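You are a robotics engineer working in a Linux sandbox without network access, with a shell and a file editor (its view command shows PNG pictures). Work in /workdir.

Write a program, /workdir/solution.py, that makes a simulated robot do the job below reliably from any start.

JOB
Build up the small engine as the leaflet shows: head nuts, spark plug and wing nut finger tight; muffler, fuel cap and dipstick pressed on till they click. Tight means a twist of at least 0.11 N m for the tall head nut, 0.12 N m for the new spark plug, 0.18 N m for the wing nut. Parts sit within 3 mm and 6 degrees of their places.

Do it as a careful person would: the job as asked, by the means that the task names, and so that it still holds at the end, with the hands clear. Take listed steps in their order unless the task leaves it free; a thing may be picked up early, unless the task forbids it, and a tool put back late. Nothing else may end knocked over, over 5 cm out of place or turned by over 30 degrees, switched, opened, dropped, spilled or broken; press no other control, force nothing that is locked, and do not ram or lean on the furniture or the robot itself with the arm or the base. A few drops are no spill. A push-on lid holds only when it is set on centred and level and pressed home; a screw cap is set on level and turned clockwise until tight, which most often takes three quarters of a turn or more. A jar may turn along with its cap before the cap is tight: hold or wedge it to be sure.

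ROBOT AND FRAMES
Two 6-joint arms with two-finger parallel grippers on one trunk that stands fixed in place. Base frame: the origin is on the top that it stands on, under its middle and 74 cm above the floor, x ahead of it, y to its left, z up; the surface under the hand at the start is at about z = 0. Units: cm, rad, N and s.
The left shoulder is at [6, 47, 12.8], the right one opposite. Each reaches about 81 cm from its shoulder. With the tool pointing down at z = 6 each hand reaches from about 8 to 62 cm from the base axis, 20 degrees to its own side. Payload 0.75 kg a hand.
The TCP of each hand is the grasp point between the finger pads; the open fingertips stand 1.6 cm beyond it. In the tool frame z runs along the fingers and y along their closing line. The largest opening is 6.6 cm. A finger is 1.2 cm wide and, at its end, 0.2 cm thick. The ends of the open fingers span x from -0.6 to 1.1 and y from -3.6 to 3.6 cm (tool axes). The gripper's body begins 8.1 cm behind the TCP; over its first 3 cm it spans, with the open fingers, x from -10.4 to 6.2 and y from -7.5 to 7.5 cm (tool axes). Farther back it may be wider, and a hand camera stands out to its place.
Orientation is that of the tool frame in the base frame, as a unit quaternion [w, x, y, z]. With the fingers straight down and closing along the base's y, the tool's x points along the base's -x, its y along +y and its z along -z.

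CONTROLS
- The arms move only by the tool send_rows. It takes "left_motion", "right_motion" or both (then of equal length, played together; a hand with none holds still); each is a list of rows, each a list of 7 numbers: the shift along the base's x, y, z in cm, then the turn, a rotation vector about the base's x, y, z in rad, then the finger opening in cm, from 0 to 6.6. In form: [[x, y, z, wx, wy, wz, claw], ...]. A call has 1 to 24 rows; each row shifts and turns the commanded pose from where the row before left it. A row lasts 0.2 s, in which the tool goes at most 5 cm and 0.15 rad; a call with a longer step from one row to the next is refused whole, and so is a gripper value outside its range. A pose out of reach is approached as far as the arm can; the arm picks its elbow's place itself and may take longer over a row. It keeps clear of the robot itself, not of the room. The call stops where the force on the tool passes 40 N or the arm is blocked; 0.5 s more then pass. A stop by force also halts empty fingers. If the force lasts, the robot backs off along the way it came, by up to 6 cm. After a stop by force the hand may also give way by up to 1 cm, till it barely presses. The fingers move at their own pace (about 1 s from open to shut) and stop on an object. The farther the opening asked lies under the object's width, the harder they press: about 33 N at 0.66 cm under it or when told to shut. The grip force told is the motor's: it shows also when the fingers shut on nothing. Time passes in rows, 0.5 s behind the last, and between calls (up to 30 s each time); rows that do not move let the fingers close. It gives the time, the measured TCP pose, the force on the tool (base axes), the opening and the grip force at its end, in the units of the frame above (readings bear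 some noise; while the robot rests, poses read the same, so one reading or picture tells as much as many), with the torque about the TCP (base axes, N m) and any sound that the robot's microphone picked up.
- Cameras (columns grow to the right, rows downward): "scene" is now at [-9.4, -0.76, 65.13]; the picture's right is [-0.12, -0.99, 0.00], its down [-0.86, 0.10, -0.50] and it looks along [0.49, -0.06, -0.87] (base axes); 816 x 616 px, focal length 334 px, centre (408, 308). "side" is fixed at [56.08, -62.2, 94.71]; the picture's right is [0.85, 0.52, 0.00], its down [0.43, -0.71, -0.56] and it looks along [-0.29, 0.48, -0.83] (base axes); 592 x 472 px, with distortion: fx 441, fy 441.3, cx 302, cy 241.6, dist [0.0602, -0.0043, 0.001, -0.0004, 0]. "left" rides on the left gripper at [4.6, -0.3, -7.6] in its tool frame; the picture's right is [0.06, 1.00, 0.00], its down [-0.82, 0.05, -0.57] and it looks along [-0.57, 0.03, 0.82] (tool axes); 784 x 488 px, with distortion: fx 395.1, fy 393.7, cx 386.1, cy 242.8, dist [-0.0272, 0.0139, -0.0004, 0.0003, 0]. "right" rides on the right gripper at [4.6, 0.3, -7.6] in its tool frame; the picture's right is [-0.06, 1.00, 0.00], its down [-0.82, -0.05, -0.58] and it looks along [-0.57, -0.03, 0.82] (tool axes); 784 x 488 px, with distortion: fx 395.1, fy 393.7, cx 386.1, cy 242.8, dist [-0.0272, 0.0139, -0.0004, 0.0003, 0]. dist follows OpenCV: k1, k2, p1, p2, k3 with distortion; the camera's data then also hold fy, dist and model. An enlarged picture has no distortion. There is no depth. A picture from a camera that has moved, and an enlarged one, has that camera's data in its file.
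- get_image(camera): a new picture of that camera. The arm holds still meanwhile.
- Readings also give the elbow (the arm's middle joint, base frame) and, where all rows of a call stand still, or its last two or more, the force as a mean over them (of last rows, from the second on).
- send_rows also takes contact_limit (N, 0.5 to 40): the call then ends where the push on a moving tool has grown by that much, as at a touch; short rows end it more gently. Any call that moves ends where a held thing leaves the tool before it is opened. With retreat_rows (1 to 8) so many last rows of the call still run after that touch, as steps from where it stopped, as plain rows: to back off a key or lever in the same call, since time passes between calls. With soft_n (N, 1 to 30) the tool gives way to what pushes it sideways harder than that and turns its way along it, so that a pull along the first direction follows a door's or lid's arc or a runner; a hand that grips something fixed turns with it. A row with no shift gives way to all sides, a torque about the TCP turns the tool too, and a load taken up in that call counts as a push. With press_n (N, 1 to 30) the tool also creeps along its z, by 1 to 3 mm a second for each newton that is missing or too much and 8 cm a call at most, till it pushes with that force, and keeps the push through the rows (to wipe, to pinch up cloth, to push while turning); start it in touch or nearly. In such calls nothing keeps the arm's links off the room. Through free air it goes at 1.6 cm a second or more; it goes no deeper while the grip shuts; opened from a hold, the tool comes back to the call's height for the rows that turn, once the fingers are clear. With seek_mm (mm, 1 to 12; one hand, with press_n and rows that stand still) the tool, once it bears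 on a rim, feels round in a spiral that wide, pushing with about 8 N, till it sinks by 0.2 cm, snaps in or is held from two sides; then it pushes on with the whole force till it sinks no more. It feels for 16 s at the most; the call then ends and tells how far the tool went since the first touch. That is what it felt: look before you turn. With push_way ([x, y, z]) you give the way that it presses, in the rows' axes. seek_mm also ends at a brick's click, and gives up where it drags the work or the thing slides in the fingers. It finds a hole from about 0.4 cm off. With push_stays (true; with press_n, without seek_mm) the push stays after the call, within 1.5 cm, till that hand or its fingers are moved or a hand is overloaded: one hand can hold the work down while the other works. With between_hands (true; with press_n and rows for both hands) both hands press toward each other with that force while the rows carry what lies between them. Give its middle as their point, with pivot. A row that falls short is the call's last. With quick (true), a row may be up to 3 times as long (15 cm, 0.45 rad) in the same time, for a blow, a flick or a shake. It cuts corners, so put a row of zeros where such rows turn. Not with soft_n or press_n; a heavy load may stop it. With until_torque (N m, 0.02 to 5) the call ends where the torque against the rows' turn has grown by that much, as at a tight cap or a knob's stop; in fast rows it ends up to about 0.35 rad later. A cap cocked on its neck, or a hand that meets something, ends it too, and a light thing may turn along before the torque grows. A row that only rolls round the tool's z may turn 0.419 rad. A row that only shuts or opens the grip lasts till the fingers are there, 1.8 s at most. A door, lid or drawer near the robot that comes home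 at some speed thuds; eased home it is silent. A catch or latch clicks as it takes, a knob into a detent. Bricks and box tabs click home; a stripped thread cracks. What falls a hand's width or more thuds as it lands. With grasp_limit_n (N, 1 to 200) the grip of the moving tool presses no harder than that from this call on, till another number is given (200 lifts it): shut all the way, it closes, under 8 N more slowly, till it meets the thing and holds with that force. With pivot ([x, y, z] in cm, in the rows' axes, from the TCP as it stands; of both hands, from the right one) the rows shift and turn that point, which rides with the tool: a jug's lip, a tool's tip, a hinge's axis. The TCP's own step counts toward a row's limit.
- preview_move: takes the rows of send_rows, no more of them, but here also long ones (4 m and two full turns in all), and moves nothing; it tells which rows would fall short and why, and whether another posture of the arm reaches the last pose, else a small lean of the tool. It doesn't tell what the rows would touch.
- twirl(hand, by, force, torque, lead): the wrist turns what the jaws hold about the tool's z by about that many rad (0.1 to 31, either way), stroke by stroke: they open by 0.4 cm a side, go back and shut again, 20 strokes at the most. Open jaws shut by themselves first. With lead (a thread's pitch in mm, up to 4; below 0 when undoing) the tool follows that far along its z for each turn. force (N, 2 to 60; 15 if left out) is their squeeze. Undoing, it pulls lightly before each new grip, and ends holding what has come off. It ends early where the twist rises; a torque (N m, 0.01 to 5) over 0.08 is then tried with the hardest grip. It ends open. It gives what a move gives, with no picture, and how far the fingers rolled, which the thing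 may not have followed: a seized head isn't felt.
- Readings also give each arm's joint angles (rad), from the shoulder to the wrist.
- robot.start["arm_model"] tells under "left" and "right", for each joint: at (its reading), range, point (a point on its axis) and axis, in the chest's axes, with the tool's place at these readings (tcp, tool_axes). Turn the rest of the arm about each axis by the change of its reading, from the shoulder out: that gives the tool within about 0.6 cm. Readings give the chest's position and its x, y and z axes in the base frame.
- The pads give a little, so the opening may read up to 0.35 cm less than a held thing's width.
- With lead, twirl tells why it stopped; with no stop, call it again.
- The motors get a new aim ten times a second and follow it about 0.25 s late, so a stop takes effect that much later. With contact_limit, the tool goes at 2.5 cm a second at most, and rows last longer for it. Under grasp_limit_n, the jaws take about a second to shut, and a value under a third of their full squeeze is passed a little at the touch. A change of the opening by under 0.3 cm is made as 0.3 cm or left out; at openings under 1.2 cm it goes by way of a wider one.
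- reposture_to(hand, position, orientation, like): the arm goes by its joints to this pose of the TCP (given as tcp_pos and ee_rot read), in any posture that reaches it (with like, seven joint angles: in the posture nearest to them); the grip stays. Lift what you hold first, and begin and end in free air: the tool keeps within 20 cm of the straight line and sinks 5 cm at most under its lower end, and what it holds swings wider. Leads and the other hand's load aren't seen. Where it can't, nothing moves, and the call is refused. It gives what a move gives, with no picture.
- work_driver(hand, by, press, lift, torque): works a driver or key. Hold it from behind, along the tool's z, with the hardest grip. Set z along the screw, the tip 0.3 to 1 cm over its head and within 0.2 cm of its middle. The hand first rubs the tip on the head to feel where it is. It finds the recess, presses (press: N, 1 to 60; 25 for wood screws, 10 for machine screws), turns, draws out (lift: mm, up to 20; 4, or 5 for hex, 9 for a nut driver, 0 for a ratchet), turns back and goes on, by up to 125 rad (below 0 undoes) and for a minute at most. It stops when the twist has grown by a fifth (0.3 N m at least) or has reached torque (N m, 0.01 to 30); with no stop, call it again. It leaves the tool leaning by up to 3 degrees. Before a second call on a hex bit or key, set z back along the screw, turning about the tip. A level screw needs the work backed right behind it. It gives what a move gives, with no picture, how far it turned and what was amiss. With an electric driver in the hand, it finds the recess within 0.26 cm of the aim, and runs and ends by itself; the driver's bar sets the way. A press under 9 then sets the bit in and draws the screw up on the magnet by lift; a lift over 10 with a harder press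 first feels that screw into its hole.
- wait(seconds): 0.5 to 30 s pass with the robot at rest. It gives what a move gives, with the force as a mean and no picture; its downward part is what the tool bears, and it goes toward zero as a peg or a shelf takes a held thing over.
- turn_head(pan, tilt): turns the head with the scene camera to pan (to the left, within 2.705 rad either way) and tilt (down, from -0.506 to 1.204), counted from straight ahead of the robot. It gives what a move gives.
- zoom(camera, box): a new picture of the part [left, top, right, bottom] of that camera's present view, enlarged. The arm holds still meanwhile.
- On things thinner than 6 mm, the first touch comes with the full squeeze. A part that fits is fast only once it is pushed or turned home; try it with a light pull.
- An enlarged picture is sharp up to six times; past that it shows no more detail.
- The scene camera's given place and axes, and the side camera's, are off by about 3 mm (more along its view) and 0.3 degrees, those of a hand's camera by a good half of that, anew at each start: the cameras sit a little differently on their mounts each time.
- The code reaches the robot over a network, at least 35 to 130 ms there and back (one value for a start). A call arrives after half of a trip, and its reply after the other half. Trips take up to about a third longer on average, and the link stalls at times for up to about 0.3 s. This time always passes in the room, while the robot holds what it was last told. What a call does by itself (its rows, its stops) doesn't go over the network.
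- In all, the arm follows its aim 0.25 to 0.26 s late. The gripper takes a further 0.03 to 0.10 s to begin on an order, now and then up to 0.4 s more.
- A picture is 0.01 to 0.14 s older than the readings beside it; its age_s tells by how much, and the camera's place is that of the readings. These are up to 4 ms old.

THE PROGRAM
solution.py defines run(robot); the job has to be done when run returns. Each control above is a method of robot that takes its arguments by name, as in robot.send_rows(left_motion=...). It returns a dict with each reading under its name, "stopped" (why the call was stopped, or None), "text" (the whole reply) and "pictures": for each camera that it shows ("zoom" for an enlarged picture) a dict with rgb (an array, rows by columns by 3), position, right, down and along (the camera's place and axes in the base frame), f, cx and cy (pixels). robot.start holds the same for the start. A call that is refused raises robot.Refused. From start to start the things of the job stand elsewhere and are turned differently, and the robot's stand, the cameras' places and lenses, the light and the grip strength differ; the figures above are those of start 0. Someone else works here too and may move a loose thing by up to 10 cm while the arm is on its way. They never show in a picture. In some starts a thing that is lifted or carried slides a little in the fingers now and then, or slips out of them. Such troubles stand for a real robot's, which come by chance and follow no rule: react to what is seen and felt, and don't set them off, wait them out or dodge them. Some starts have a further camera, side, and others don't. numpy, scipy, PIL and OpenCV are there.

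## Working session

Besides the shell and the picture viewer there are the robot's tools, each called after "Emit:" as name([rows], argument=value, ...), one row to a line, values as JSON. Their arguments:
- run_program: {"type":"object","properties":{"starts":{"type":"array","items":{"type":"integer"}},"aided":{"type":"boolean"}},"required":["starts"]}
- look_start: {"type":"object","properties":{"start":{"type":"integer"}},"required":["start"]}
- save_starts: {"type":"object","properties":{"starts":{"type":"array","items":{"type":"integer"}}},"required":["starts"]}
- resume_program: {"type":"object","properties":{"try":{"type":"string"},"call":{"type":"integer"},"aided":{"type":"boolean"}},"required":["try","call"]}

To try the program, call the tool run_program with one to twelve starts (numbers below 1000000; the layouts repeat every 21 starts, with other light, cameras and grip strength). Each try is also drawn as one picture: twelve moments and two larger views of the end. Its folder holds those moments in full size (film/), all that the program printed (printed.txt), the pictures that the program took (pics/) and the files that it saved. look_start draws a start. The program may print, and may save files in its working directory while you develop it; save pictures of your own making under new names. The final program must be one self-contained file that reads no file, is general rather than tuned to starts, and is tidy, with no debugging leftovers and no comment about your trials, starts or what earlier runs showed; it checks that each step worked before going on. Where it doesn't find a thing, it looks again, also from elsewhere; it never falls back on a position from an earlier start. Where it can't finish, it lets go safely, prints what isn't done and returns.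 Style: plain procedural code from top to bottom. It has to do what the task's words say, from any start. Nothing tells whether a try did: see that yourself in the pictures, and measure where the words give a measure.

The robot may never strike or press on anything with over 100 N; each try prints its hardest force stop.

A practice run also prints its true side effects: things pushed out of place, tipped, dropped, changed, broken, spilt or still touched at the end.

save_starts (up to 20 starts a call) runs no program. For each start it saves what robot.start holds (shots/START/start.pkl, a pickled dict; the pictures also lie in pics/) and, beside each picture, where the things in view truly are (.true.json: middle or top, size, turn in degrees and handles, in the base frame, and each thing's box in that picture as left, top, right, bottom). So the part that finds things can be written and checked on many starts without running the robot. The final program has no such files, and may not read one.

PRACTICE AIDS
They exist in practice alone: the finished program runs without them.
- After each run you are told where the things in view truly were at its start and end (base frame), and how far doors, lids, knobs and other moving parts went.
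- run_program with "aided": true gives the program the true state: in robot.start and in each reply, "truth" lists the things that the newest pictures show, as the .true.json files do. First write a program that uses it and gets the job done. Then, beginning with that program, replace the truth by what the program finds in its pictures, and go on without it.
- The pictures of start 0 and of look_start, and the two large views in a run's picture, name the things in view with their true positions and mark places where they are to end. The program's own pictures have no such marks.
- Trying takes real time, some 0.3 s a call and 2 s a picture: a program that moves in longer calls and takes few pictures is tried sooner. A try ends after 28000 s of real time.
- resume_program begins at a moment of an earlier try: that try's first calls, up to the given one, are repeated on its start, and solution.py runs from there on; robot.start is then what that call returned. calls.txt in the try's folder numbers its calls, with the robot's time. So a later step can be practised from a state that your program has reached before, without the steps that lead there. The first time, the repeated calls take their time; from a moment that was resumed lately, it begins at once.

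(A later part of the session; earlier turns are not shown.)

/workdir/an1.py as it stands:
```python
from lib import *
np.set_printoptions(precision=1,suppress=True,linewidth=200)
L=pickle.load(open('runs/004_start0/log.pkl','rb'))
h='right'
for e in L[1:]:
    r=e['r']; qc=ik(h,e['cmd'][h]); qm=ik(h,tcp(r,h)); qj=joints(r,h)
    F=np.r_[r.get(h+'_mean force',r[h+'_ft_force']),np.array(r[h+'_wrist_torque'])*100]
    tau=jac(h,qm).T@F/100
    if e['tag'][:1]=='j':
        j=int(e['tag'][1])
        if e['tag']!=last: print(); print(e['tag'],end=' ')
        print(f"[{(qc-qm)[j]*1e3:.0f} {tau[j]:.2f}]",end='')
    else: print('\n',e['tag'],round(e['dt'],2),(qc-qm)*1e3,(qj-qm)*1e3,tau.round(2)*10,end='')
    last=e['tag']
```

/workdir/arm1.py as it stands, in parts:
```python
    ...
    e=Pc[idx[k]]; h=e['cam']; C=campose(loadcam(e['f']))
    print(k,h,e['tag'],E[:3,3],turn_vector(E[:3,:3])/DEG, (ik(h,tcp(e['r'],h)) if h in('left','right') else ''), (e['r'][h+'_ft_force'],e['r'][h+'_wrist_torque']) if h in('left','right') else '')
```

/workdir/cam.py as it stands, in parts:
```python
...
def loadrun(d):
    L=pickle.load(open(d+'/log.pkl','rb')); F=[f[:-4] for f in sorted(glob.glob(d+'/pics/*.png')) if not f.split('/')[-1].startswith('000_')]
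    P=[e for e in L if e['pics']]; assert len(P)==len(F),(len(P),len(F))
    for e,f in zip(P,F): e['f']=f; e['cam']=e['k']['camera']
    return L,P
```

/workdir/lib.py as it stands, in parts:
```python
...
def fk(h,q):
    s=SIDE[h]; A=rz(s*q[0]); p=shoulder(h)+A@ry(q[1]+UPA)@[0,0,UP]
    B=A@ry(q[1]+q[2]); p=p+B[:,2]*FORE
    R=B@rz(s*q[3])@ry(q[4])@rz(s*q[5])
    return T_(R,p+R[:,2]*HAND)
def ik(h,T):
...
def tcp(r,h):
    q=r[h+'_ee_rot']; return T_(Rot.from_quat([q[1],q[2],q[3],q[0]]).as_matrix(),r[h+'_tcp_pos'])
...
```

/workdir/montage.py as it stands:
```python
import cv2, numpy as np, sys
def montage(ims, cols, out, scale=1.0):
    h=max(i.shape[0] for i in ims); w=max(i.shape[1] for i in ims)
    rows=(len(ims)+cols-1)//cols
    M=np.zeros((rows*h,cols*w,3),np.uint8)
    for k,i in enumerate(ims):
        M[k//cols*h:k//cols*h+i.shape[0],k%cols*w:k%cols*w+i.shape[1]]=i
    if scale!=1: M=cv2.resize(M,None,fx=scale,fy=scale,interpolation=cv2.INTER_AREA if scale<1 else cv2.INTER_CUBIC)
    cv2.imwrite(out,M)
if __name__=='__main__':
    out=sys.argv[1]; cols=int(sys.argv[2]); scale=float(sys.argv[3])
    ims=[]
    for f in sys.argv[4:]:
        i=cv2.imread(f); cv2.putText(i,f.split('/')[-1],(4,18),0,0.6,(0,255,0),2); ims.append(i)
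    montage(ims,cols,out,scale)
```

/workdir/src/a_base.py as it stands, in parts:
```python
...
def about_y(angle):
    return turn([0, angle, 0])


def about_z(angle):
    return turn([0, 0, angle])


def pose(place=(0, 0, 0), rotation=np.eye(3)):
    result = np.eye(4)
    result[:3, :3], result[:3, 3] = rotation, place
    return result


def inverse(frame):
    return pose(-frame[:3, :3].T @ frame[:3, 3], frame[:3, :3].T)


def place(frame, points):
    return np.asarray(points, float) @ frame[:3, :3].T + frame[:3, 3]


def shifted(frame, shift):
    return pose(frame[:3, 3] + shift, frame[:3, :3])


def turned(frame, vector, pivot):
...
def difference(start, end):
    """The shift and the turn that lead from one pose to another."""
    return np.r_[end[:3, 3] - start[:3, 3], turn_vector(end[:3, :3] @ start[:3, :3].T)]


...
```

```bash
cd /workdir; python an1.py | cut -c1-220; cat > an2.py <<'EOF'
from lib import *
np.set_printoptions(precision=1,suppress=True,linewidth=200)
for run in ('005_start0','006_start2','007_start15'):
    L=pickle.load(open(f'runs/{run}/log.pkl','rb')); prev={}
    print(run)
    for e in L:
        if e['name']!='send_rows': continue
        h='left' if 'left_motion' in e['k'] else 'right'
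        qc=ik(h,e['cmd'][h]); qm=ik(h,tcp(e['r'],h))
        if qc is None or qm is None: continue
        if h in prev and run!='006_start2' and h=='right': print(h,((qc-prev[h])*1e3).astype(int),(qc-qm)*1e3, qm.round(1))
        prev[h]=qm
EOF
python an2.py | head -60
```

```text
  1.17 [ 11.7  -7.7  16.7 -18.1 -17.5   1.3] [-0.3 -0.1  0.8 -1.1  1.2  0.4] [  2.2   0.6 -29.9   1.9 -19.7   1.1]
  1.47 [ 11.8  29.7  -5.8 -17.1 -13.9  21. ] [-0.2  0.  -1.3 -0.1  1.7  1.1] [  2.8 -11.9 -14.1   1.9  -2.4   0.4]
j0 [22 -0.45][19 -0.06][18 -0.34][7 0.15][5 0.31][10 0.01][6 0.27][8 0.26][7 0.18][19 -0.35][19 -0.53][16 0.04]
j1 [29 -1.21][29 -0.99][29 -0.89][18 0.20][11 0.45][8 0.57][8 0.93][8 0.98][5 1.42][16 0.05][27 -0.39][26 -0.32]
j2 [-6 -1.58][-10 -1.66][-10 -1.90][-20 1.68][-24 3.25][-22 2.84][-21 2.96][-18 2.59][-22 3.03][-9 -1.79][-6 -2.01][-5 -1.69]
j3 [-18 -0.26][-15 -0.17][-15 0.03][-25 0.25][-21 -0.08][-22 0.10][-26 0.06][-21 -0.04][-25 0.16][-13 -0.20][-17 -0.03][-14 -0.26]
j4 [-13 0.64][-8 -0.53][-7 -0.14][-11 0.24][-13 0.05][-5 -0.18][-9 -0.28][-13 0.29][-9 -0.20][-9 -0.22][-6 -0.36][-6 -0.62]
j5 [35 -0.03][27 -0.08][27 -0.03][18 0.09][22 0.09][12 0.15][18 0.08][20 0.14][17 0.08][26 -0.13][34 -0.15][27 -0.06]
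 wait 1.18 [ 13.8  21.3 -12.3 -19.4 -11.6  26.7] [-0.1  0.7 -0.8 -0.4  1.  -2.2] [ 0.4  0.4  7.  -0.3  3.5 -1. ]
 wait 1.51 [ 13.6  21.1 -12.  -19.4 -11.6  26. ] [-0.4  0.5 -0.5 -0.4  0.9 -1. ] [-0.8  0.1  7.2 -0.8  3.7 -0.8]
 wait 2.81 [ 13.5  20.9 -11.4 -19.4 -12.1  25.9] [-0.4  0.2 -0.8 -0.4  2.5 -1. ] [-0.8  0.2  7.6 -1.1  4.  -0.8]
  1.43 [ 15.   -6.9  -9.2 -19.1  -7.9  17.5] [ 1.   0.8 -0.1 -2.1  1.8  0.6] [-0.5 18.2 18.4 -0.9  0.5 -1.2]
  1.49 [  7.3  12.5 -22.8 -14.1   1.5   7.9] [ 0.2 -1.   1.3 -0.1 -0.7 -0.2] [ 0.4 13.1 38.5  0.3 26.1 -0.8]
j0 [13 0.00][9 -0.01][9 0.20][-2 0.19][-2 0.16][1 0.26][2 0.21][0 0.83][-1 0.26][11 -0.32][12 -0.42][10 -0.08]
j1 [18 0.77][20 -1.07][20 -0.70][6 1.52][-6 1.97][-7 0.41][-15 2.50][-8 0.31][-15 2.32][-1 1.10][9 0.18][13 -0.19]
j2 [-2 -1.81][-6 -2.19][-6 -2.12][-15 4.25][-17 4.14][-21 3.91][-22 3.68][-22 1.83][-19 3.97][-9 -1.20][-8 -2.26][-4 -2.10]
j3 [-11 -0.09][-11 0.04][-14 0.00][-11 0.05][-19 -0.04][-16 -0.09][-10 0.02][-12 -0.08][-16 0.13][-12 0.03][-6 -0.12][-13 -0.09]
j4 [6 -0.65][7 -1.03][0 0.81][0 0.60][-3 1.34][-3 1.29][-7 2.84][-0 0.25][5 -0.94][9 -0.72][-1 1.75][14 -1.73]
j5 [10 -0.11][5 -0.10][7 -0.07][-3 0.09][-9 0.10][-5 0.13][-6 0.07][1 0.10][-3 0.11][9 -0.08][10 -0.14][10 -0.14]
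 wait 1.03 [  5.8   6.9 -12.8 -10.    4.2   9.5] [-1.4  0.4 -0.7  2.   2.   0.4] [-0.2  2.9  8.2  0.1  5.1 -1.2]
 wait 1.69 [  5.6   6.6 -12.3 -10.    4.    9.4] [-1.5  0.1 -0.2  2.   1.8  0.3] [ 0.   2.1  7.1 -0.2  4.5 -1.2]
 wait 2.99 [  5.6   6.6 -12.3 -10.    4.    9.4] [-1.5  0.1 -0.2  2.   1.8  0.3] [ 0.5  1.5  5.5  0.6  3.6 -0.6]
005_start0
right [ 1049  1214 -1484   -81   102   240] [  5.1  20.9 -41.6 -15.9  13.3   2.1] [ 1.1  0.5  0.6 -0.   1.8  0.3]
right [ -21 -632 1042    1 -862 -250] [  6.6 -12.1  11.2 -31.1 -19.7  19.4] [ 1.1 -0.1  1.6 -0.   1.   0.1]
right [  3  45  27 -31 -93  19] [  4.2  11.    2.6 -30.7 -12.7  23.3] [ 1.1 -0.   1.7 -0.   0.9  0.1]
right [-108  569 -958  156  775 -595] [  7.8  -9.9  12.6 -27.5 -28.1  -6.9] [ 1.   0.5  0.7  0.2  1.7 -0.5]
right [  16  -23  136  -30 -138  -14] [ 13.7 -28.5  27.3 -24.8 -31.7  -4.8] [ 1.   0.5  0.8  0.2  1.6 -0.5]
right [-288 -981 1449  571 -911 -478] [ 12.6  -4.1  12.  -16.6 -44.2  14.4] [ 0.7 -0.4  2.2  0.8  0.8 -1. ]
right [  67   82    9   23 -142  -17] [ 26.8  11.4   6.6 -21.5 -47.   19.3] [ 0.7 -0.4  2.2  0.8  0.7 -1.1]
right [  222   521 -1076  -780   998   981] [ 16.9   5.1  -8.7 -29.6 -10.2  13. ] [ 0.9  0.2  1.2  0.   1.7 -0.1]
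right [  18    1   97  -29 -112   12] [ 17.3  -0.8  13.1 -25.8 -18.5   9.9] [ 0.9  0.2  1.2  0.   1.6 -0.1]
right [ -340   143  -201   400   173 -1306] [  3.1 -26.5  38.8 -10.8 -55.9 -23.8] [ 0.6  0.3  1.   0.5  1.8 -1.4]
right [  31  -41  153  -17 -158  -40] [  9.7 -41.3  43.7 -12.1 -52.  -18.9] [ 0.6  0.3  1.1  0.4  1.7 -1.4]
right [ 767 -296  354 -937 -238 2625] [-1.3 -1.7 -4.  -4.2  6.1 12. ] [ 1.4  0.   1.5 -0.5  1.5  1.2]
right [-38  14  62  -4 -84  17] [-8.6 14.2 -2.3 -0.2  3.8  7.7] [ 1.4  0.   1.5 -0.5  1.4  1.2]
right [ -788  -526   823  1436  -699 -2464] [ 21.2  -4.9  18.3   3.2 -55.9   0.7] [ 0.5 -0.5  2.3  0.9  0.7 -1.2]
right [  90   91    8   77 -158  -62] [ 30.7   9.3   5.3  -3.1 -53.4   7.9] [ 0.6 -0.4  2.3  1.   0.6 -1.3]
right [ -480  -245  -280 -1024  1116  1441] [ 27.1   0.3   7.7 -25.4 -17.7  30.7] [ 0.1 -0.7  2.1  0.   1.7  0.1]
006_start2
007_start15
right [ 855 1003 -972  177  229  283] [  0.6   5.4 -13.2  -2.8   5.6  -0.7] [1.2 0.5 1.  0.2 1.9 0.6]
right [   0    7  183  -11 -189  -37] [ 2.   7.1 -6.3 -6.9  4.9 -6.1] [1.2 0.5 1.2 0.2 1.7 0.6]
right [  1   1 -55  -5  59   3] [  1.8   2.4 -26.8  -4.5  15.    1.2] [1.2 0.5 1.2 0.2 1.8 0.6]
right [ 305 -492  575 -397 -510  343] [ -2.5 -12.6   2.7  -7.5  -2.1   1.9] [ 1.5  0.   1.7 -0.2  1.3  0.9]
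right [  -2   37  148  -26 -193   49] [ -2.   14.7 -13.7  -1.6   8.2  -0.1] [ 1.5  0.   1.9 -0.2  1.1  1. ]
right [ -1 -17 -87  10 111 -26] [ -2.7  -2.4 -30.1   0.8  15.3  -8.5] [ 1.5  0.   1.8 -0.2  1.1  1. ]
right [ 428  -98  392 -776 -116  913] [ 0.1  1.5 -2.8 -6.7 -6.1 13.3] [ 1.9 -0.1  2.2 -1.   1.   1.9]
right [   0  145   80 -141 -115  252] [-1.6 15.7 -6.8 -1.7 -1.5  4.9] [ 1.9  0.   2.3 -1.1  0.9  2.1]
right [  -1 -174 -136  176  160 -323] [ -4.5  -3.4 -21.2  10.3   2.5  -9.6] [ 1.9 -0.1  2.2 -1.   1.1  1.8]
right [ -833   112  -458  1166   150 -2672] [  3.1   0.3  -5.3  -9.2 -19.9  -3. ] [ 1.1 -0.   1.8  0.2  1.3 -0.9]
right [   3   51  140    9 -212  -47] [  4.7   7.4   1.2 -14.5 -24.2   6.8] [ 1.1  0.   1.9  0.2  1.1 -0.9]
right [  4 -24 -72 -26  79  31] [  4.5 -18.3  -8.  -20.2 -18.3  16.9] [ 1.1  0.   1.8  0.2  1.2 -0.9]
right [-416 -154  457  801 -204 -950] [  1.8 -13.3  10.   14.7 -29.6 -15.3] [ 0.7 -0.1  2.3  1.   1.  -1.8]
right [   1  136   95  181 -134 -284] [  5.1   2.2  10.2  22.1 -33.9 -22. ] [ 0.7  0.   2.4  1.2  0.9 -2.1]
right [   5 -195 -123 -199  122  344] [  4.7 -21.9  -0.3  -0.7 -27.2   2.2] [ 0.7 -0.2  2.2  1.   1.  -1.7]
right [ 589  424 -928 -957  844 1806] [ 10.6   8.4 -17.3 -18.4   2.8  10. ] [1.3 0.3 1.3 0.  1.9 0. ]
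right [  10   29  153  -19 -188    6] [ 11.    5.    7.1 -13.4  -7.1   3.6] [1.3 0.3 1.5 0.  1.7 0. ]
right [ 10   0 -14 -13  19   4] [ 11.5  -0.3 -13.5 -15.4   2.3   5.1] [1.3 0.3 1.5 0.  1.7 0. ]
right [  52 -636  587  -59 -536   53] [ 12.5  -5.8   8.5 -20.  -14.8  13. ] [ 1.3 -0.4  2.1 -0.   1.2  0.1]
right [  12   44  171  -23 -228   19] [  9.6  16.3  -9.1 -19.3  -0.7  19.3] [ 1.3 -0.3  2.2 -0.   1.   0.1]
right [  9  -8 -68 -17  84  16] [  7.7  -0.2 -21.2 -18.5   2.2  15.9] [ 1.3 -0.3  2.2 -0.   1.   0.1]
right [-1408   458  -644   -21   740  -191] [  9.3   6.7 -11.8 -13.1   0.4   6.4] [-0.1  0.1  1.6 -0.   1.8 -0.1]
right [   9   44  141  -12 -190   12] [  9.8   6.5   4.3 -13.   -9.2  11.8] [-0.1  0.2  1.7 -0.   1.6 -0.1]
right [  9 -10 -43 -13  55   9] [  8.   -9.2 -16.1 -10.9   0.6   8.5] [-0.1  0.2  1.7 -0.   1.7 -0.1]
right [ -81 -643  538   72 -489  -97] [ 11.7  -2.5  12.3 -15.8 -22.4  17. ] [-0.2 -0.5  2.2  0.1  1.2 -0.2]
right [  11   54  178   -8 -245    2] [ 13.5  16.7   3.  -24.1 -19.5  27.6] [-0.2 -0.5  2.4  0.1  1.  -0.2]
right [ 13 -23 -90 -28 114  36] [ 15.1   4.  -16.9 -26.5  -6.   32.9] [-0.2 -0.5  2.3  0.1  1.1 -0.2]
right [-431 -551  535  626 -341 -778] [ 33.6  -1.8  12.2 -19.4 -51.6  37.2] [-0.7 -1.   2.8  0.7  0.8 -1.1]
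right [  33  189  183  379 -281 -450] [ 55.5  35.4  16.   46.1 -84.1 -21.8] [-0.7 -0.9  3.   1.1  0.6 -1.5]
right [  55 -186 -244 -425  238  569] [ 67.6  -3.7  -0.  -53.  -52.5  71.4] [-0.7 -1.1  2.7  0.7  0.9 -1. ]
right [ 1447  1126 -1135  -518   838  1562] [  8.9  17.7 -18.5  -3.9   3.6   7. ] [0.7 0.1 1.6 0.2 1.7 0.6]
right [   8   57  134   -5 -186  -25] [  9.7  15.8   3.6  -4.2 -11.2  -4.7] [0.7 0.1 1.8 0.2 1.6 0.5]
right [  9   0 -39  -4  47   5] [  8.8  -0.1 -13.1  -4.7  -3.8   2.1] [0.7 0.1 1.7 0.2 1.6 0.6]
right [ 439 -464  378 -402 -333  504] [  3.3   5.3  11.5  -8.  -17.    9.9] [ 1.2 -0.4  2.1 -0.2  1.3  1. ]
right [   3   63  170  -30 -227   66] [  4.9  31.9  -2.3  -5.9 -13.9  11.6] [ 1.2 -0.3  2.3 -0.2  1.1  1.1]
right [  4  -6 -86   8 105 -21] [  4.9  13.7 -14.   -1.6  -6.7   3.2] [ 1.2 -0.4  2.2 -0.2  1.2  1.1]
right [ 673   15  297 -651   80  998] [ -8.7  20.6   1.9  -5.1 -17.7  22.6] [ 1.9 -0.4  2.5 -0.9  1.3  2.1]
right [  -8  200  102  -98 -185  266] [-14.2  40.1  -6.8  -9.6 -25.3  21.5] [ 1.9 -0.2  2.6 -1.   1.1  2.3]
right [ -14 -195 -163  107  214 -311] [-18.2  13.5 -13.1   6.6 -15.2   6.6] [ 1.9 -0.4  2.4 -0.9  1.4  2. ]
right [-1089   -66  -255   946  -171 -2271] [  9.5   7.   -9.1 -17.6 -18.2  13.5] [ 0.8 -0.5  2.2  0.1  1.2 -0.3]
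right [   9   62  157   -7 -239   -6] [ 10.9  24.2   3.9 -21.2 -29.9  22. ] [ 0.8 -0.5  2.4  0.1  1.  -0.3]Exception ignored on flushing sys.stdout:
BrokenPipeError: [Errno 32] Broken pipe
```

```bash
cd /workdir; cat > ls1.py <<'EOF'
from dev import *
from lib import ik, tcp
from cam import campose
for run in ('006_start2','006_start7','007_start15'):
    L,P=loadrun('runs/'+run); print(run,[(k,e['tag']) for k,e in enumerate(P) if e['tag'][0]=='z'])
L,P=loadrun('runs/005_start0')
for h in ('left','right'):
    E=[e for e in P if e['cam']==h and e['name']=='get_image']
    print(h,[np.round((np.array(e['r'][h+'_joint angles'])/(2*np.pi/4096))%1,1) for e in E[:4]])
EOF
python ls1.py; cat runs/006_start2/solution.py | sed -n 3,16p; cat shots/2/pics/*scene*.true.json | head -c 1200
```

```text
006_start2 [(1, 'z_intake'), (3, 'z_intake'), (5, 'z_intake'), (7, 'z_intake'), (9, 'z_intake'), (11, 'z_exhaust'), (13, 'z_exhaust'), (15, 'z_exhaust'), (17, 'z_exhaust'), (19, 'z_exhaust'), (21, 'z_nut'), (23, 'z_nut'), (25, 'z_nut'), (27, 'z_nut'), (29, 'z_nut'), (31, 'z_element'), (33, 'z_element'), (35, 'z_element'), (37, 'z_lid'), (39, 'z_lid'), (41, 'z_lid'), (43, 'z_wing'), (45, 'z_wing'), (47, 'z_wing'), (49, 'z_wing'), (51, 'z_wing'), (53, 'z_plug'), (55, 'z_plug'), (57, 'z_dip'), (59, 'z_dip'), (61, 'z_pan'), (63, 'z_pan'), (65, 'z_strainer'), (67, 'z_strainer'), (69, 'z_strainer'), (71, 'z_cap'), (73, 'z_cap'), (75, 'z_cap'), (77, 'z_dowel'), (79, 'z_dowel'), (81, 'z_dowel'), (83, 'z_muf'), (85, 'z_muf'), (87, 'z_muf'), (89, 'z_muf'), (91, 'z_muf')]
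006_start7 [(1, 'z_head'), (3, 'z_head'), (5, 'z_head'), (7, 'z_head'), (9, 'z_head'), (11, 'z_gasket'), (13, 'z_gasket'), (15, 'z_gasket'), (17, 'z_muf'), (19, 'z_muf'), (21, 'z_muf'), (23, 'z_muf')]
007_start15 [(1, 'z_nut'), (3, 'z_nut'), (5, 'z_nut'), (7, 'z_nut'), (9, 'z_nut'), (11, 'z_element'), (13, 'z_element'), (15, 'z_lid'), (17, 'z_lid'), (19, 'z_lid'), (21, 'z_wing'), (23, 'z_wing'), (25, 'z_wing'), (27, 'z_wing'), (29, 'z_wing'), (31, 'z_plug'), (33, 'z_plug'), (35, 'z_dip'), (37, 'z_dip'), (39, 'z_dowel'), (41, 'z_dowel')]
left [array([0.5, 0.7, 0. , 0.9, 0.4, 0.5, 0.6]), array([0.9, 0.1, 0. , 0. , 0.8, 0.8, 0.4]), array([0.1, 0.4, 0. , 0. , 0.6, 0.1, 0.8]), array([0.8, 0.8, 0. , 0.2, 0.6, 0.7, 1. ])]
right [array([0.6, 0.2, 0. , 0.6, 0.7, 0.7, 0.5]), array([0.7, 0.6, 0. , 0.3, 0.9, 0.7, 0.8]), array([0. , 0.3, 0. , 0.3, 0.2, 0.1, 0.7]), array([0.8, 0.4, 0. , 0.4, 0.6, 0.6, 0.2])]
def run(robot):
    D=Dev(robot); t0=time.time(); r=np.radians
    park={'left':T_(down(0),[22,45,25]),'right':T_(down(0),[22,-45,25])}
    for h in SIDE: D.jmove(h,park[h])
    if robot.start['left_tcp_pos'][1]>40:
        J=[('right','intake',[13.8,-14.3,.7],4,[60,130]),('right','exhaust',[5.5,-32,.7],4,[60,150]),('right','nut',[24.3,-31.9,.9],6,[10,80]),('right','element',[30.4,-30.1,1.8],4,[-10]),('right','lid',[31.9,-48.7,.6],4,[0]),('right','wing',[39.9,-36.8,.8],6,[-30,30]),('right','plug',[45.3,-21.7,6.4],3,[10]),('right','dip',[45.3,-27,9],2.5,[10]),
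           ('left','pan',[13.3,6.9,.7],4,[-80]),('left','strainer',[23.4,21.3,1.6],5,[-50]),('left','cap',[25.8,41.3,1],5,[0]),('left','dowel',[22.7,49.7,.7],6,[-20]),('left','muf',[46.3,40.7,2.1],3,[-30,30])]
    else:
        J=[('left','head',[29.8,26.5,1.5],2.2,[-10,-80]),('left','gasket',[51.3,30.1,1.3],2.2,[-10,-60]),('left','muf',[12.3,28.9,2.1],3,[-40,-150])]
    for h,n,P,z,yaws in J:
        for yaw,lean in [(yaws[0],-18)]+[(y,l) for y in yaws for l in (15,48)]:
            T=lookat(h,P,r(yaw),r(lean),22 if n not in('plug','dip') else 25)
            U=T.copy(); U[2,3]+=6
            if not ok(h,T) or not ok(h,U): print('skip',h,n,yaw,lean); continue
{"time_s": 0.0, "things": [{"name": "intake valve", "centre": [13.8, -14.3, 0.7], "size": [2.4, 2.4, 7.0], "yaw": -143.0, "tilt": 82, "foot_top_z": [-0.9, 2.4], "box": [466, 379, 501, 410]}, {"name": "exhaust valve", "centre": [5.5, -32.0, 0.7], "size": [2.0, 2.0, 7.0], "yaw": 61.0, "tilt": 84, "foot_top_z": [-0.7, 2.0], "box": [598, 416, 619, 461]}, {"name": "dowel sleeve", "centre": [22.7, 49.7, 0.7], "size": [1.2, 1.2, 1.4], "yaw": 29.0, "tilt": 0, "foot_top_z": [0.0, 1.4], "box": [107, 350, 119, 359]}, {"name": "copper head gasket", "centre": [42.1, 23.5, 1.3], "size": [10.4, 9.4, 0.2], "yaw": -91.0, "tilt": 0, "foot_top_z": [1.2, 1.4], "box": [248, 242, 290, 280]}, {"name": "cylinder head", "centre": [52.9, 3.6, 1.5], "size": [10.4, 9.4, 3.0], "yaw": 77.0, "tilt": 0, "foot_top_z": [0.0, 3.0], "box": [353, 196, 405, 227]}, {"name": "air cleaner pan", "centre": [13.3, 6.9, 0.7], "size": [5.8, 5.8, 1.3], "yaw": 58.0, "tilt": 0, "foot_top_z": [0.0, 1.3], "box": [339, 381, 376, 417]}, {"name": "pleated element", "centre": [30.4, -30.1, 1.8], "size": [5.1, 5.1, 3.6], "yaw": 77.0, "tilt": 0, "foot_top_z": [0.0, 3.6],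 "box": [543, 284, 577, 317]}, {"name": "air cleaner lid", "centre":
```

```bash
cd /workdir; cat > m1.py <<'EOF'
from dev import *
R={r:loadrun('runs/'+r)[1] for r in ('006_start2','006_start7','007_start15')}
def im(r,k,g=1.3):
    i=cv2.convertScaleAbs(cv2.imread(R[r][k]['f']+'.png'),alpha=g)[:,100:684].copy(); cv2.putText(i,f'{r[-7:]} {k}',(4,18),0,.6,(0,255,0),2); return i
a,b,c=R
montage([im(a,3),im(a,5),im(c,5),im(c,9),im(c,13),im(c,19),im(c,23),im(c,29),im(c,31),im(c,33),im(c,35),im(c,37)],4,'v/a.png',.8)
montage([im(a,63),im(a,69),im(a,75),im(a,81),im(b,1),im(b,5),im(b,11),im(b,13),im(b,17),im(b,19),im(b,21),im(b,23)],4,'v/b.png',.8)
EOF
python m1.py
```

```text
(no output)
```

View /workdir/v/a.png

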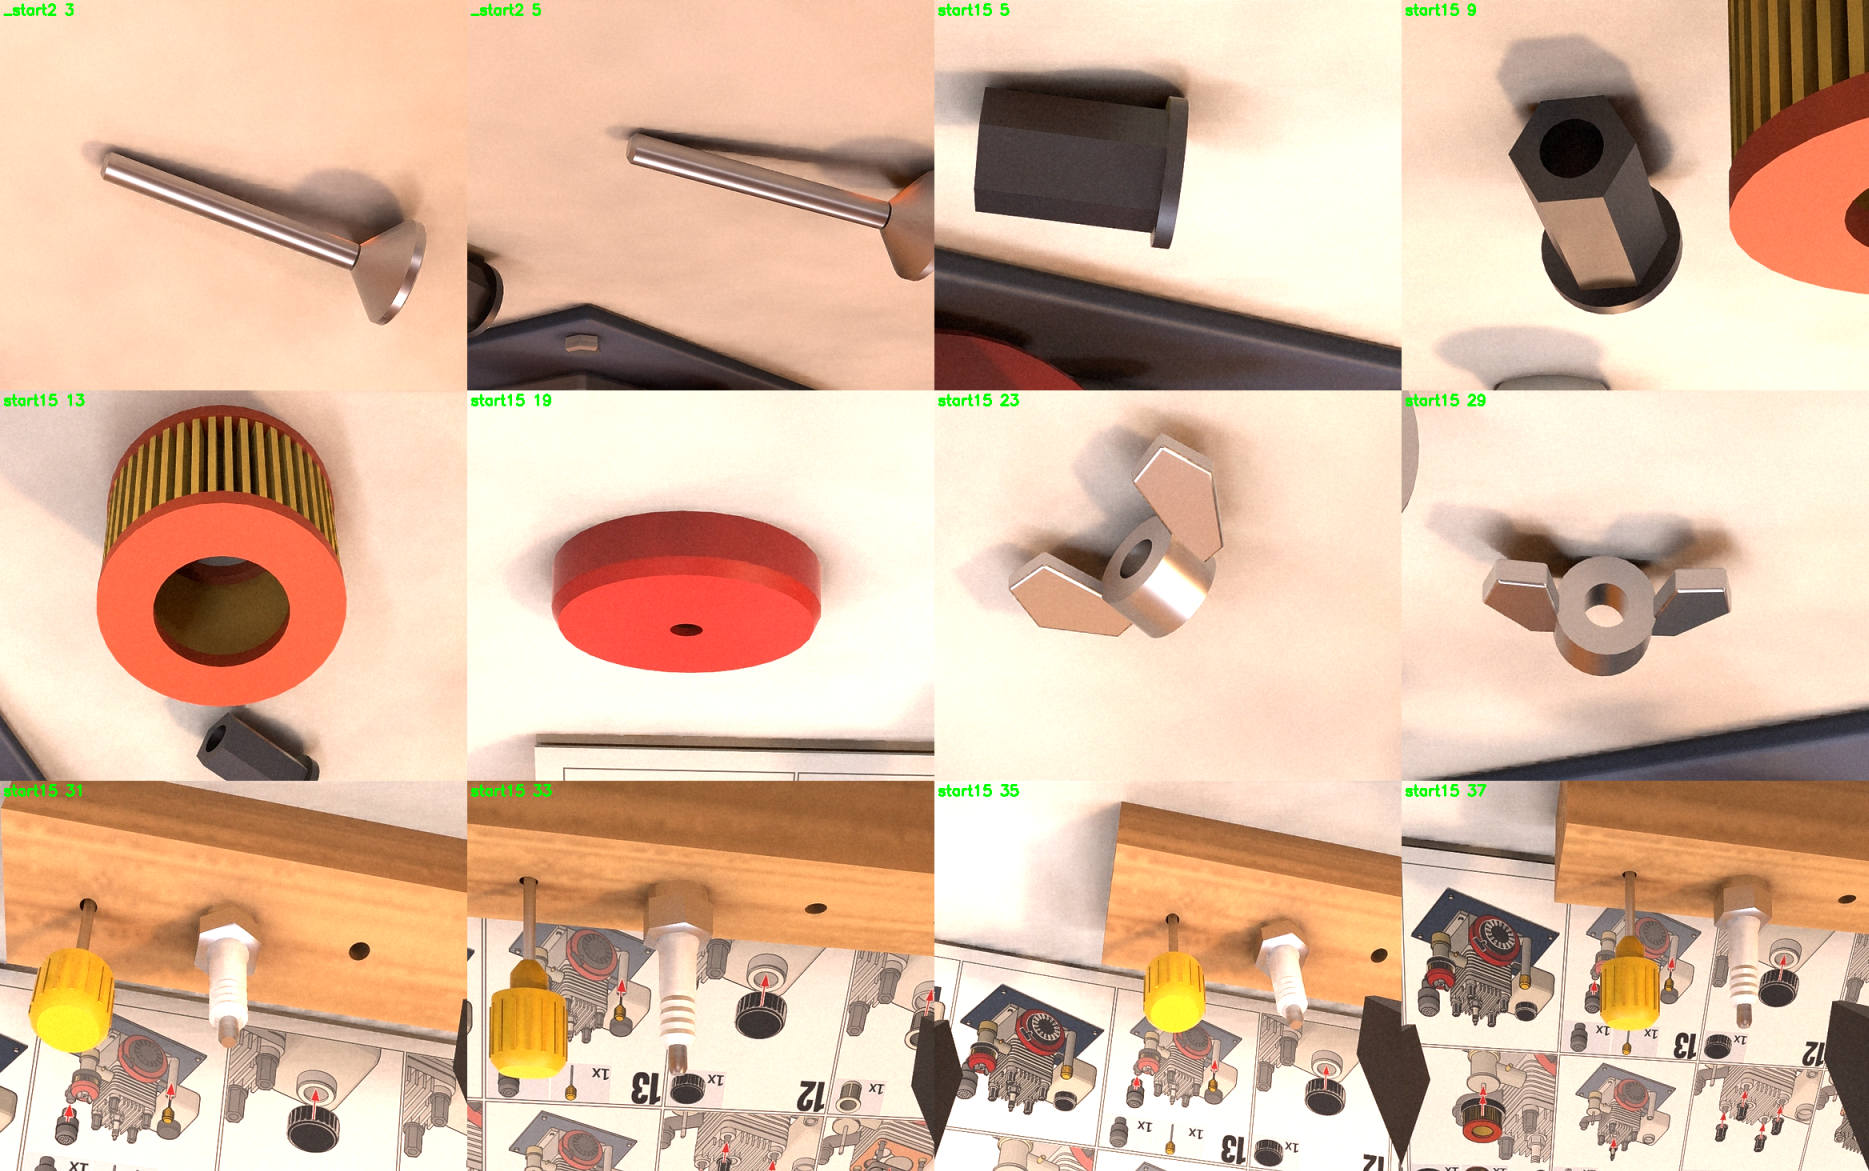

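View /workdir/v/b.png

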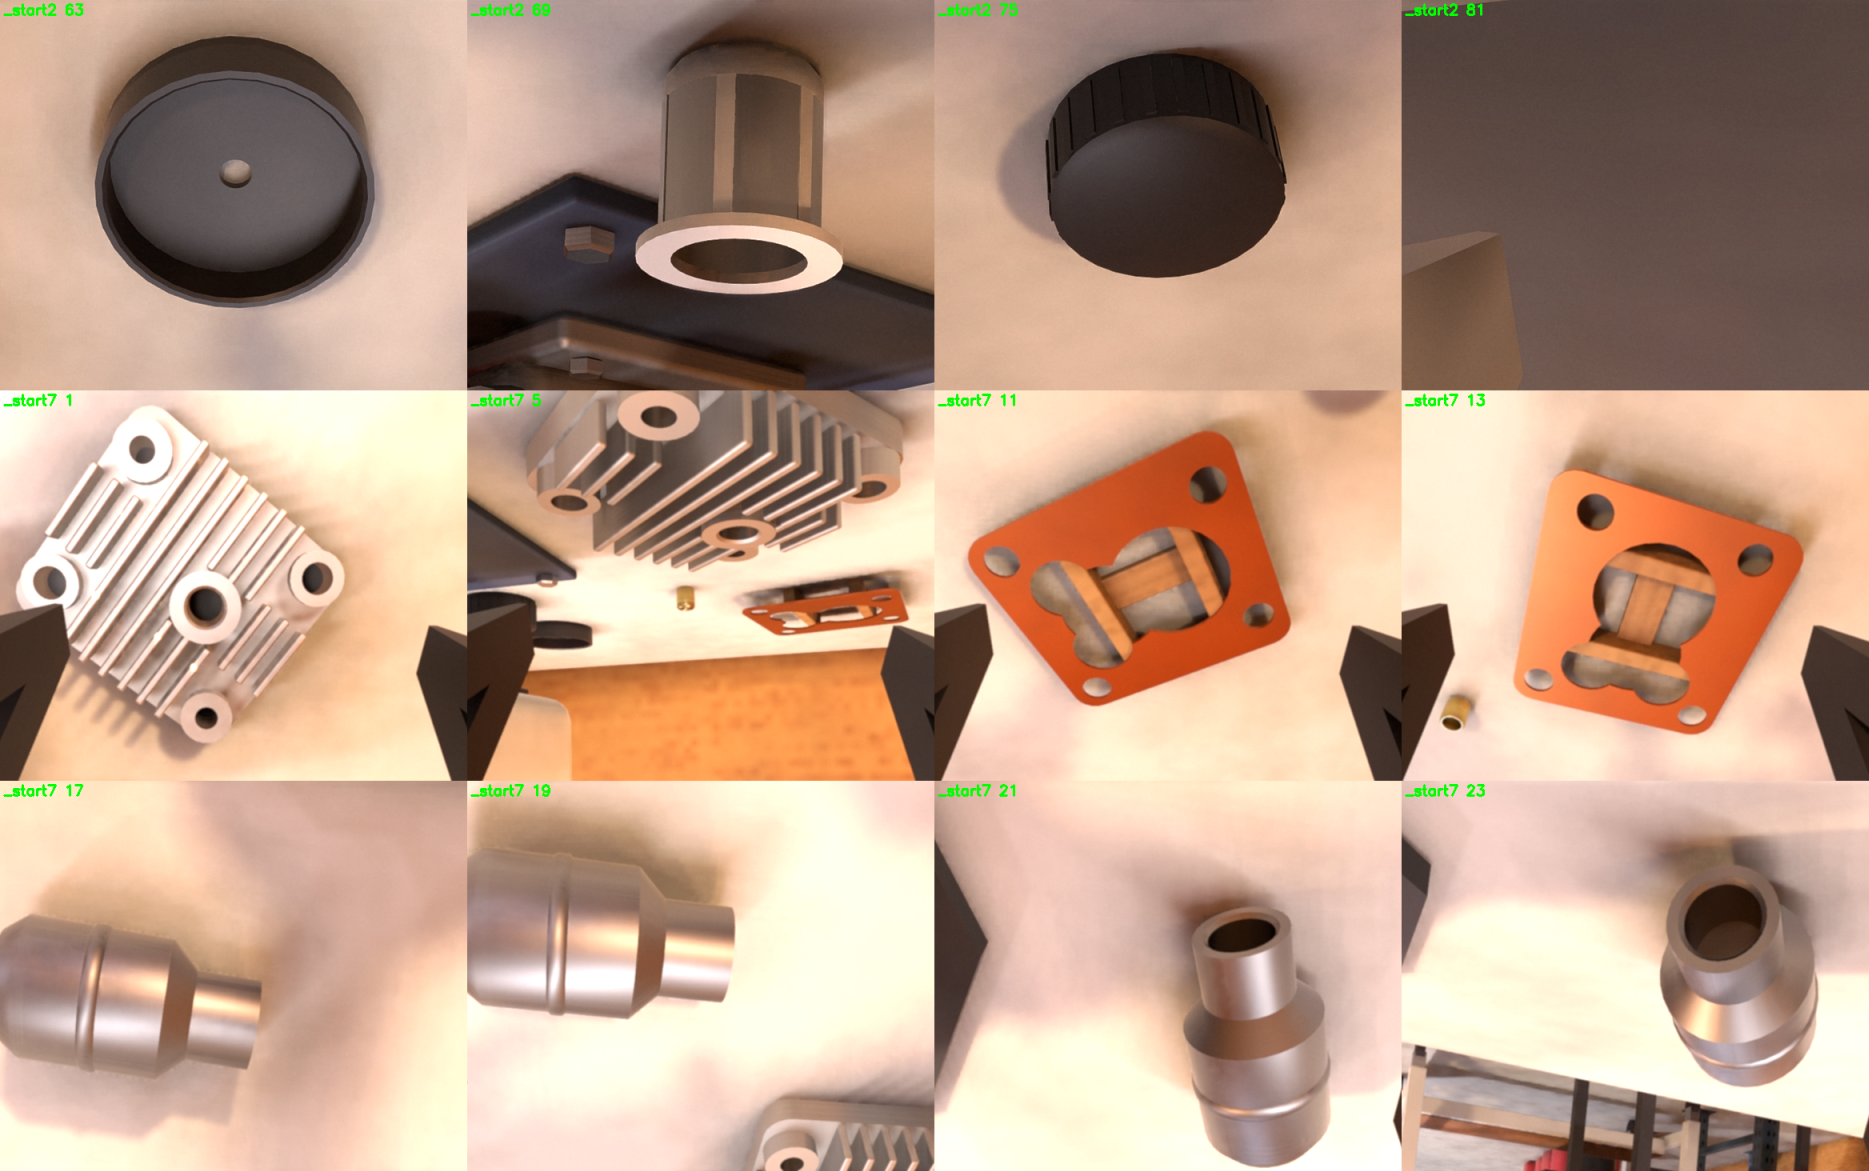

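```bash
cd /workdir
cat > src/b_arm.py <<'EOF'


# ---------------------------------------------------------------- the arms' geometry

HANDS = ('left', 'right')
SHOULDER = {'left': np.array([6.0, 47.0, 12.8]), 'right': np.array([6.0, -47.0, 12.8])}
UPPER_ARM, ELBOW_BEND, FOREARM, HAND = np.hypot(30, 5.955), np.arctan2(5.955, 30), 30.0, 19.97


def spins(axis, angles):
    """Rotations about the y (1) or z (2) axis for an array of angles."""
    a, b = (axis + 1) % 3, (axis + 2) % 3
    result = np.zeros(np.shape(angles) + (3, 3))
    result[..., axis, axis] = 1
    result[..., a, a] = result[..., b, b] = np.cos(angles)
    result[..., b, a], result[..., a, b] = np.sin(angles), -np.sin(angles)
    return result


def arm_links(hand, joints):
    """The elbow, the wrist and the tool's pose for one or many sets of joint angles."""
    q = np.moveaxis(np.asarray(joints, float), -1, 0)
    waist = spins(2, q[0])
    elbow = SHOULDER[hand] + (waist @ spins(1, q[1] + ELBOW_BEND))[..., 2] * UPPER_ARM
    forearm = waist @ spins(1, q[1] + q[2])
    wrist = elbow + forearm[..., 2] * FOREARM
    rotation = forearm @ spins(2, q[3]) @ spins(1, q[4]) @ spins(2, q[5])
    return elbow, wrist, pose(wrist + rotation[..., 2] * HAND, rotation)


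def forward(hand, joints):
    return arm_links(hand, joints)[2]


def backward(hand, tool):
    """The joint angles for one or many poses of the tool; a pose too far off gives a straight elbow."""
    x, y, z = np.moveaxis(tool[..., :3, 3] - tool[..., :3, 2] * HAND - SHOULDER[hand], -1, 0)
    bend = np.arccos(np.clip((x * x + y * y + z * z - UPPER_ARM ** 2 - FOREARM ** 2) / (2 * UPPER_ARM * FOREARM), -1, 1))
    waist = np.arctan2(y, x)
    lift = np.arctan2(np.hypot(x, y), z) - np.arctan2(FOREARM * np.sin(bend), UPPER_ARM + FOREARM * np.cos(bend))
    rest = (spins(2, waist) @ spins(1, lift + bend)).swapaxes(-1, -2) @ tool[..., :3, :3]
    return np.stack([waist, lift - ELBOW_BEND, bend + ELBOW_BEND, np.arctan2(rest[..., 1, 2], rest[..., 0, 2]),
                     np.arccos(rest[..., 2, 2].clip(-1, 1)), np.arctan2(rest[..., 2, 1], -rest[..., 2, 0])], -1)
EOF
python - <<'EOF'
import re
s=open('/workdir/src/a_base.py').read()
old=s[s.index('def pose('):s.index('def shifted(')]
new='''def pose(place=(0, 0, 0), rotation=np.eye(3)):
    result = np.zeros(np.broadcast_shapes(np.shape(place)[:-1], np.shape(rotation)[:-2]) + (4, 4))
    result[..., :3, :3], result[..., :3, 3], result[..., 3, 3] = rotation, place, 1
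    return result


def inverse(frame):
    back = frame[..., :3, :3].swapaxes(-1, -2)
    return pose(-(back @ frame[..., :3, 3:])[..., 0], back)


def place(frame, points):
    """Points given in a frame (or in each of many frames), in the frame's own surroundings."""
    turned_points = np.asarray(points, float) @ frame[..., :3, :3].swapaxes(-1, -2)
    return turned_points + (frame[..., None, :3, 3] if frame.ndim > 2 and np.ndim(points) > 1 else frame[..., :3, 3])


'''
s=s.replace(old,new).replace("return pose(frame[:3, 3] + shift, frame[:3, :3])","return pose(frame[..., :3, 3] + shift, frame[..., :3, :3])")
open('/workdir/src/a_base.py','w').write(s)
EOF
cat > solution.py <<'EOF'
import sys; sys.path.insert(0,'/workdir')
from dev import *
def run(robot):
    rng=np.random.default_rng(0); log=[]
    def tool(r,h):
        q=r[h+'_ee_rot']; return pose(r[h+'_tcp_pos'],Rotation.from_quat(q[1:]+q[:1]).as_matrix())
    aim={}; cur={}
    def sync(h,T):
        q=Rotation.from_matrix(T[:3,:3]).as_quat(); r=robot.reposture_to(hand=h,position=list(T[:3,3]),orientation=[q[3],*q[:3]]); aim[h]=backward(h,T); cur[h]=tool(r,h)
        print(r['time_s'],'sync',(aim[h]-backward(h,cur[h]))*1e3,r['stopped'])
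    def send(h,Q,tag):
        Ts=forward(h,np.vstack([aim[h],Q])); r=robot.send_rows(**{h+'_motion':[[*map(float,difference(a,b)),6.6] for a,b in zip(Ts,Ts[1:])]})
        if r['stopped'] or any('reach' in k for k in r): print(r['text'])
        aim[h]=np.array(Q[-1]); cur[h]=tool(r,h); log.append((tag,h,aim[h],cur[h],r['time_s'],r[h+'_ft_force'],r[h+'_wrist_torque'],r[h+'_joint angles']))
    def jm(h,q,tag):
        n=int(np.abs(q-aim[h]).max()/.06)+3; s=np.arange(1,n+1)/n
        Q=aim[h]+(q-aim[h])*s[:,None]
        for k in range(0,n,24): send(h,Q[k:k+24],tag)
    D=lambda y,l=0: about_z(y)@about_y(np.pi-l)
    sync('left',pose([25,40,28],D(0))); sync('right',pose([25,-40,28],D(0)))
    W=np.array([6,11,8,5,4,7])*1e-3
    for h,T in (('right',pose([31,-6,24],D(1.0,.1))),('right',pose([25,-40,14],D(.3,.0))),('left',pose([31,6,25],D(-1,.7)))):
        if h=='left': jm('right',backward('right',pose([25,-40,28],D(0))),'park')
        jm(h,backward(h,shifted(T,[0,0,2])),'go')
        q0=backward(h,T)
        # slow ramps of all joints in both directions
        for rep in range(2):
          for sg in (1,-1):
            for k in range(10):
                send(h,[aim[h]+sg*np.array([.004,-.004,-.004,.004,.004,.004])]*(1+rep*2),f'ramp{rep}')
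    pickle.dump(log,open('log.pkl','wb'))
EOF
python -c "
from dev import *
import lib
q=np.array([.9,.2,1.2,.3,1.4,-.5]); T=forward('right',q); print(T-lib.fk('right',q), backward('right',T), backward('left',forward('left',np.array([q,q]))))"
```

```text
[[0. 0. 0. 0.]
 [0. 0. 0. 0.]
 [0. 0. 0. 0.]
 [0. 0. 0. 0.]] [ 0.9  0.2  1.2  0.3  1.4 -0.5] [[ 0.9  0.2  1.2  0.3  1.4 -0.5]
 [ 0.9  0.2  1.2  0.3  1.4 -0.5]]
```

Emit:
run_program(starts=[0,3])

```text
start 0: the program ran to its end; ended at 139 s after 127 calls; force stops 0; side effects: none; picture: runs/008_start0/film.png
truly, at the start (base frame, cm): intake valve middle [32.3, -14.5, 0.7], turned -75.0 degrees; exhaust valve middle [46.8, -5.1, 0.7], turned 37.0 degrees; dowel sleeve middle [34.8, 41.2, 0.7], turned -97.0 degrees; dowel sleeve middle [57.3, 13.1, 0.7], turned 85.0 degrees; copper head gasket middle [49.7, 26.7, 1.3], turned -80.0 degrees; cylinder head middle [18.5, 20.4, 1.5], turned -111.0 degrees; air cleaner pan middle [50.0, 5.9, 0.7], turned -89.0 degrees; pleated element middle [10.1, -0.3, 1.8], turned -158.0 degrees; air cleaner lid middle [20.8, -31.1, 0.6], turned -23.0 degrees; tank strainer middle [20.0, -0.8, 1.6], turned 99.0 degrees; tall head nut middle [7.6, -25.2, 0.9], turned -25.0 degrees; tall head nut middle [21.6, -46.8, 0.9], turned 80.0 degrees; tall head nut middle [27.5, -21.5, 0.9], turned -105.0 degrees; tall head nut middle [16.9, -19.5, 0.9], turned -143.0 degrees; new spark plug middle [44.0, -32.8, 6.4], turned -96.0 degrees; wing nut middle [36.3, -42.3, 0.8], turned -38.0 degrees
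truly, at the end (base frame, cm): intake valve middle [32.3, -14.5, 0.7], turned -75.0 degrees; exhaust valve middle [46.8, -5.1, 0.7], turned 37.0 degrees; dowel sleeve middle [34.8, 41.2, 0.7], turned -97.0 degrees; dowel sleeve middle [57.3, 13.1, 0.7], turned 85.0 degrees; copper head gasket middle [49.7, 26.7, 1.3], turned -80.0 degrees; cylinder head middle [18.5, 20.4, 1.5], turned -111.0 degrees; air cleaner pan middle [50.0, 5.9, 0.7], turned -89.0 degrees; pleated element middle [10.1, -0.3, 1.8], turned -158.0 degrees; air cleaner lid middle [20.8, -31.1, 0.6], turned -23.0 degrees; tank strainer middle [20.0, -0.8, 1.6], turned 99.0 degrees; tall head nut middle [7.6, -25.2, 0.9], turned -25.0 degrees; tall head nut middle [21.6, -46.8, 0.9], turned 80.0 degrees; tall head nut middle [27.5, -21.5, 0.9], turned -105.0 degrees; tall head nut middle [16.9, -19.5, 0.9], turned -143.0 degrees; new spark plug middle [44.0, -32.8, 6.4], turned -96.0 degrees; wing nut middle [36.3, -42.3, 0.8], turned -38.0 degrees
2.0 sync [  1.04  -12.257  -0.73   -0.806  -2.224  -1.116] None
4.1 sync [ -5.848 -14.226   3.02    2.645  -4.708  -3.329] None

start 3: the program ran to its end; ended at 138 s after 127 calls; force stops 0; side effects: none; picture: runs/008_start3/film.png
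truly, at the start (base frame, cm): intake valve middle [52.4, 6.8, 0.7], turned -120.0 degrees; exhaust valve middle [33.1, -19.0, 0.7], turned 127.0 degrees; dowel sleeve middle [31.3, 18.8, 0.7], turned 170.0 degrees; dowel sleeve middle [51.7, 22.7, 0.7], turned 131.0 degrees; copper head gasket middle [41.5, 28.5, 1.3], turned -90.0 degrees; cylinder head middle [6.6, 23.9, 1.5], turned 149.0 degrees; air cleaner pan middle [29.2, -35.7, 0.7], turned 39.0 degrees; pleated element middle [52.8, -1.5, 1.8], turned -18.0 degrees; air cleaner lid middle [19.0, -16.2, 0.6], turned 50.0 degrees; tank strainer middle [29.6, 28.8, 1.6], turned -78.0 degrees; tall head nut middle [9.9, -3.3, 0.9], turned 56.0 degrees; tall head nut middle [42.6, -5.3, 0.9], turned 39.0 degrees; tall head nut middle [11.1, 2.9, 0.9], turned -56.0 degrees; tall head nut middle [16.3, -39.1, 0.9], turned -174.0 degrees; new spark plug middle [46.4, -30.9, 6.4], turned -86.0 degrees; wing nut middle [18.3, -32.9, 0.8], turned 20.0 degrees
truly, at the end (base frame, cm): intake valve middle [52.4, 6.8, 0.7], turned -120.0 degrees; exhaust valve middle [33.1, -19.0, 0.7], turned 127.0 degrees; dowel sleeve middle [31.3, 18.8, 0.7], turned 170.0 degrees; dowel sleeve middle [51.7, 22.7, 0.7], turned 131.0 degrees; copper head gasket middle [41.5, 28.5, 1.3], turned -90.0 degrees; cylinder head middle [6.6, 23.9, 1.5], turned 149.0 degrees; air cleaner pan middle [29.2, -35.7, 0.7], turned 39.0 degrees; pleated element middle [52.8, -1.5, 1.8], turned -18.0 degrees; air cleaner lid middle [19.0, -16.2, 0.6], turned 50.0 degrees; tank strainer middle [29.6, 28.8, 1.6], turned -78.0 degrees; tall head nut middle [9.9, -3.3, 0.9], turned 56.0 degrees; tall head nut middle [42.6, -5.3, 0.9], turned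 39.0 degrees; tall head nut middle [11.1, 2.9, 0.9], turned -56.0 degrees; tall head nut middle [16.3, -39.1, 0.9], turned -174.0 degrees; new spark plug middle [46.4, -30.9, 6.4], turned -86.0 degrees; wing nut middle [18.3, -32.9, 0.8], turned 20.0 degrees
1.4 sync [  7.438 -10.31   -0.719  -1.425  -2.315   5.159] None
2.6 sync [  1.611 -12.368  -0.322   2.717  -3.213  -1.86 ] None
```

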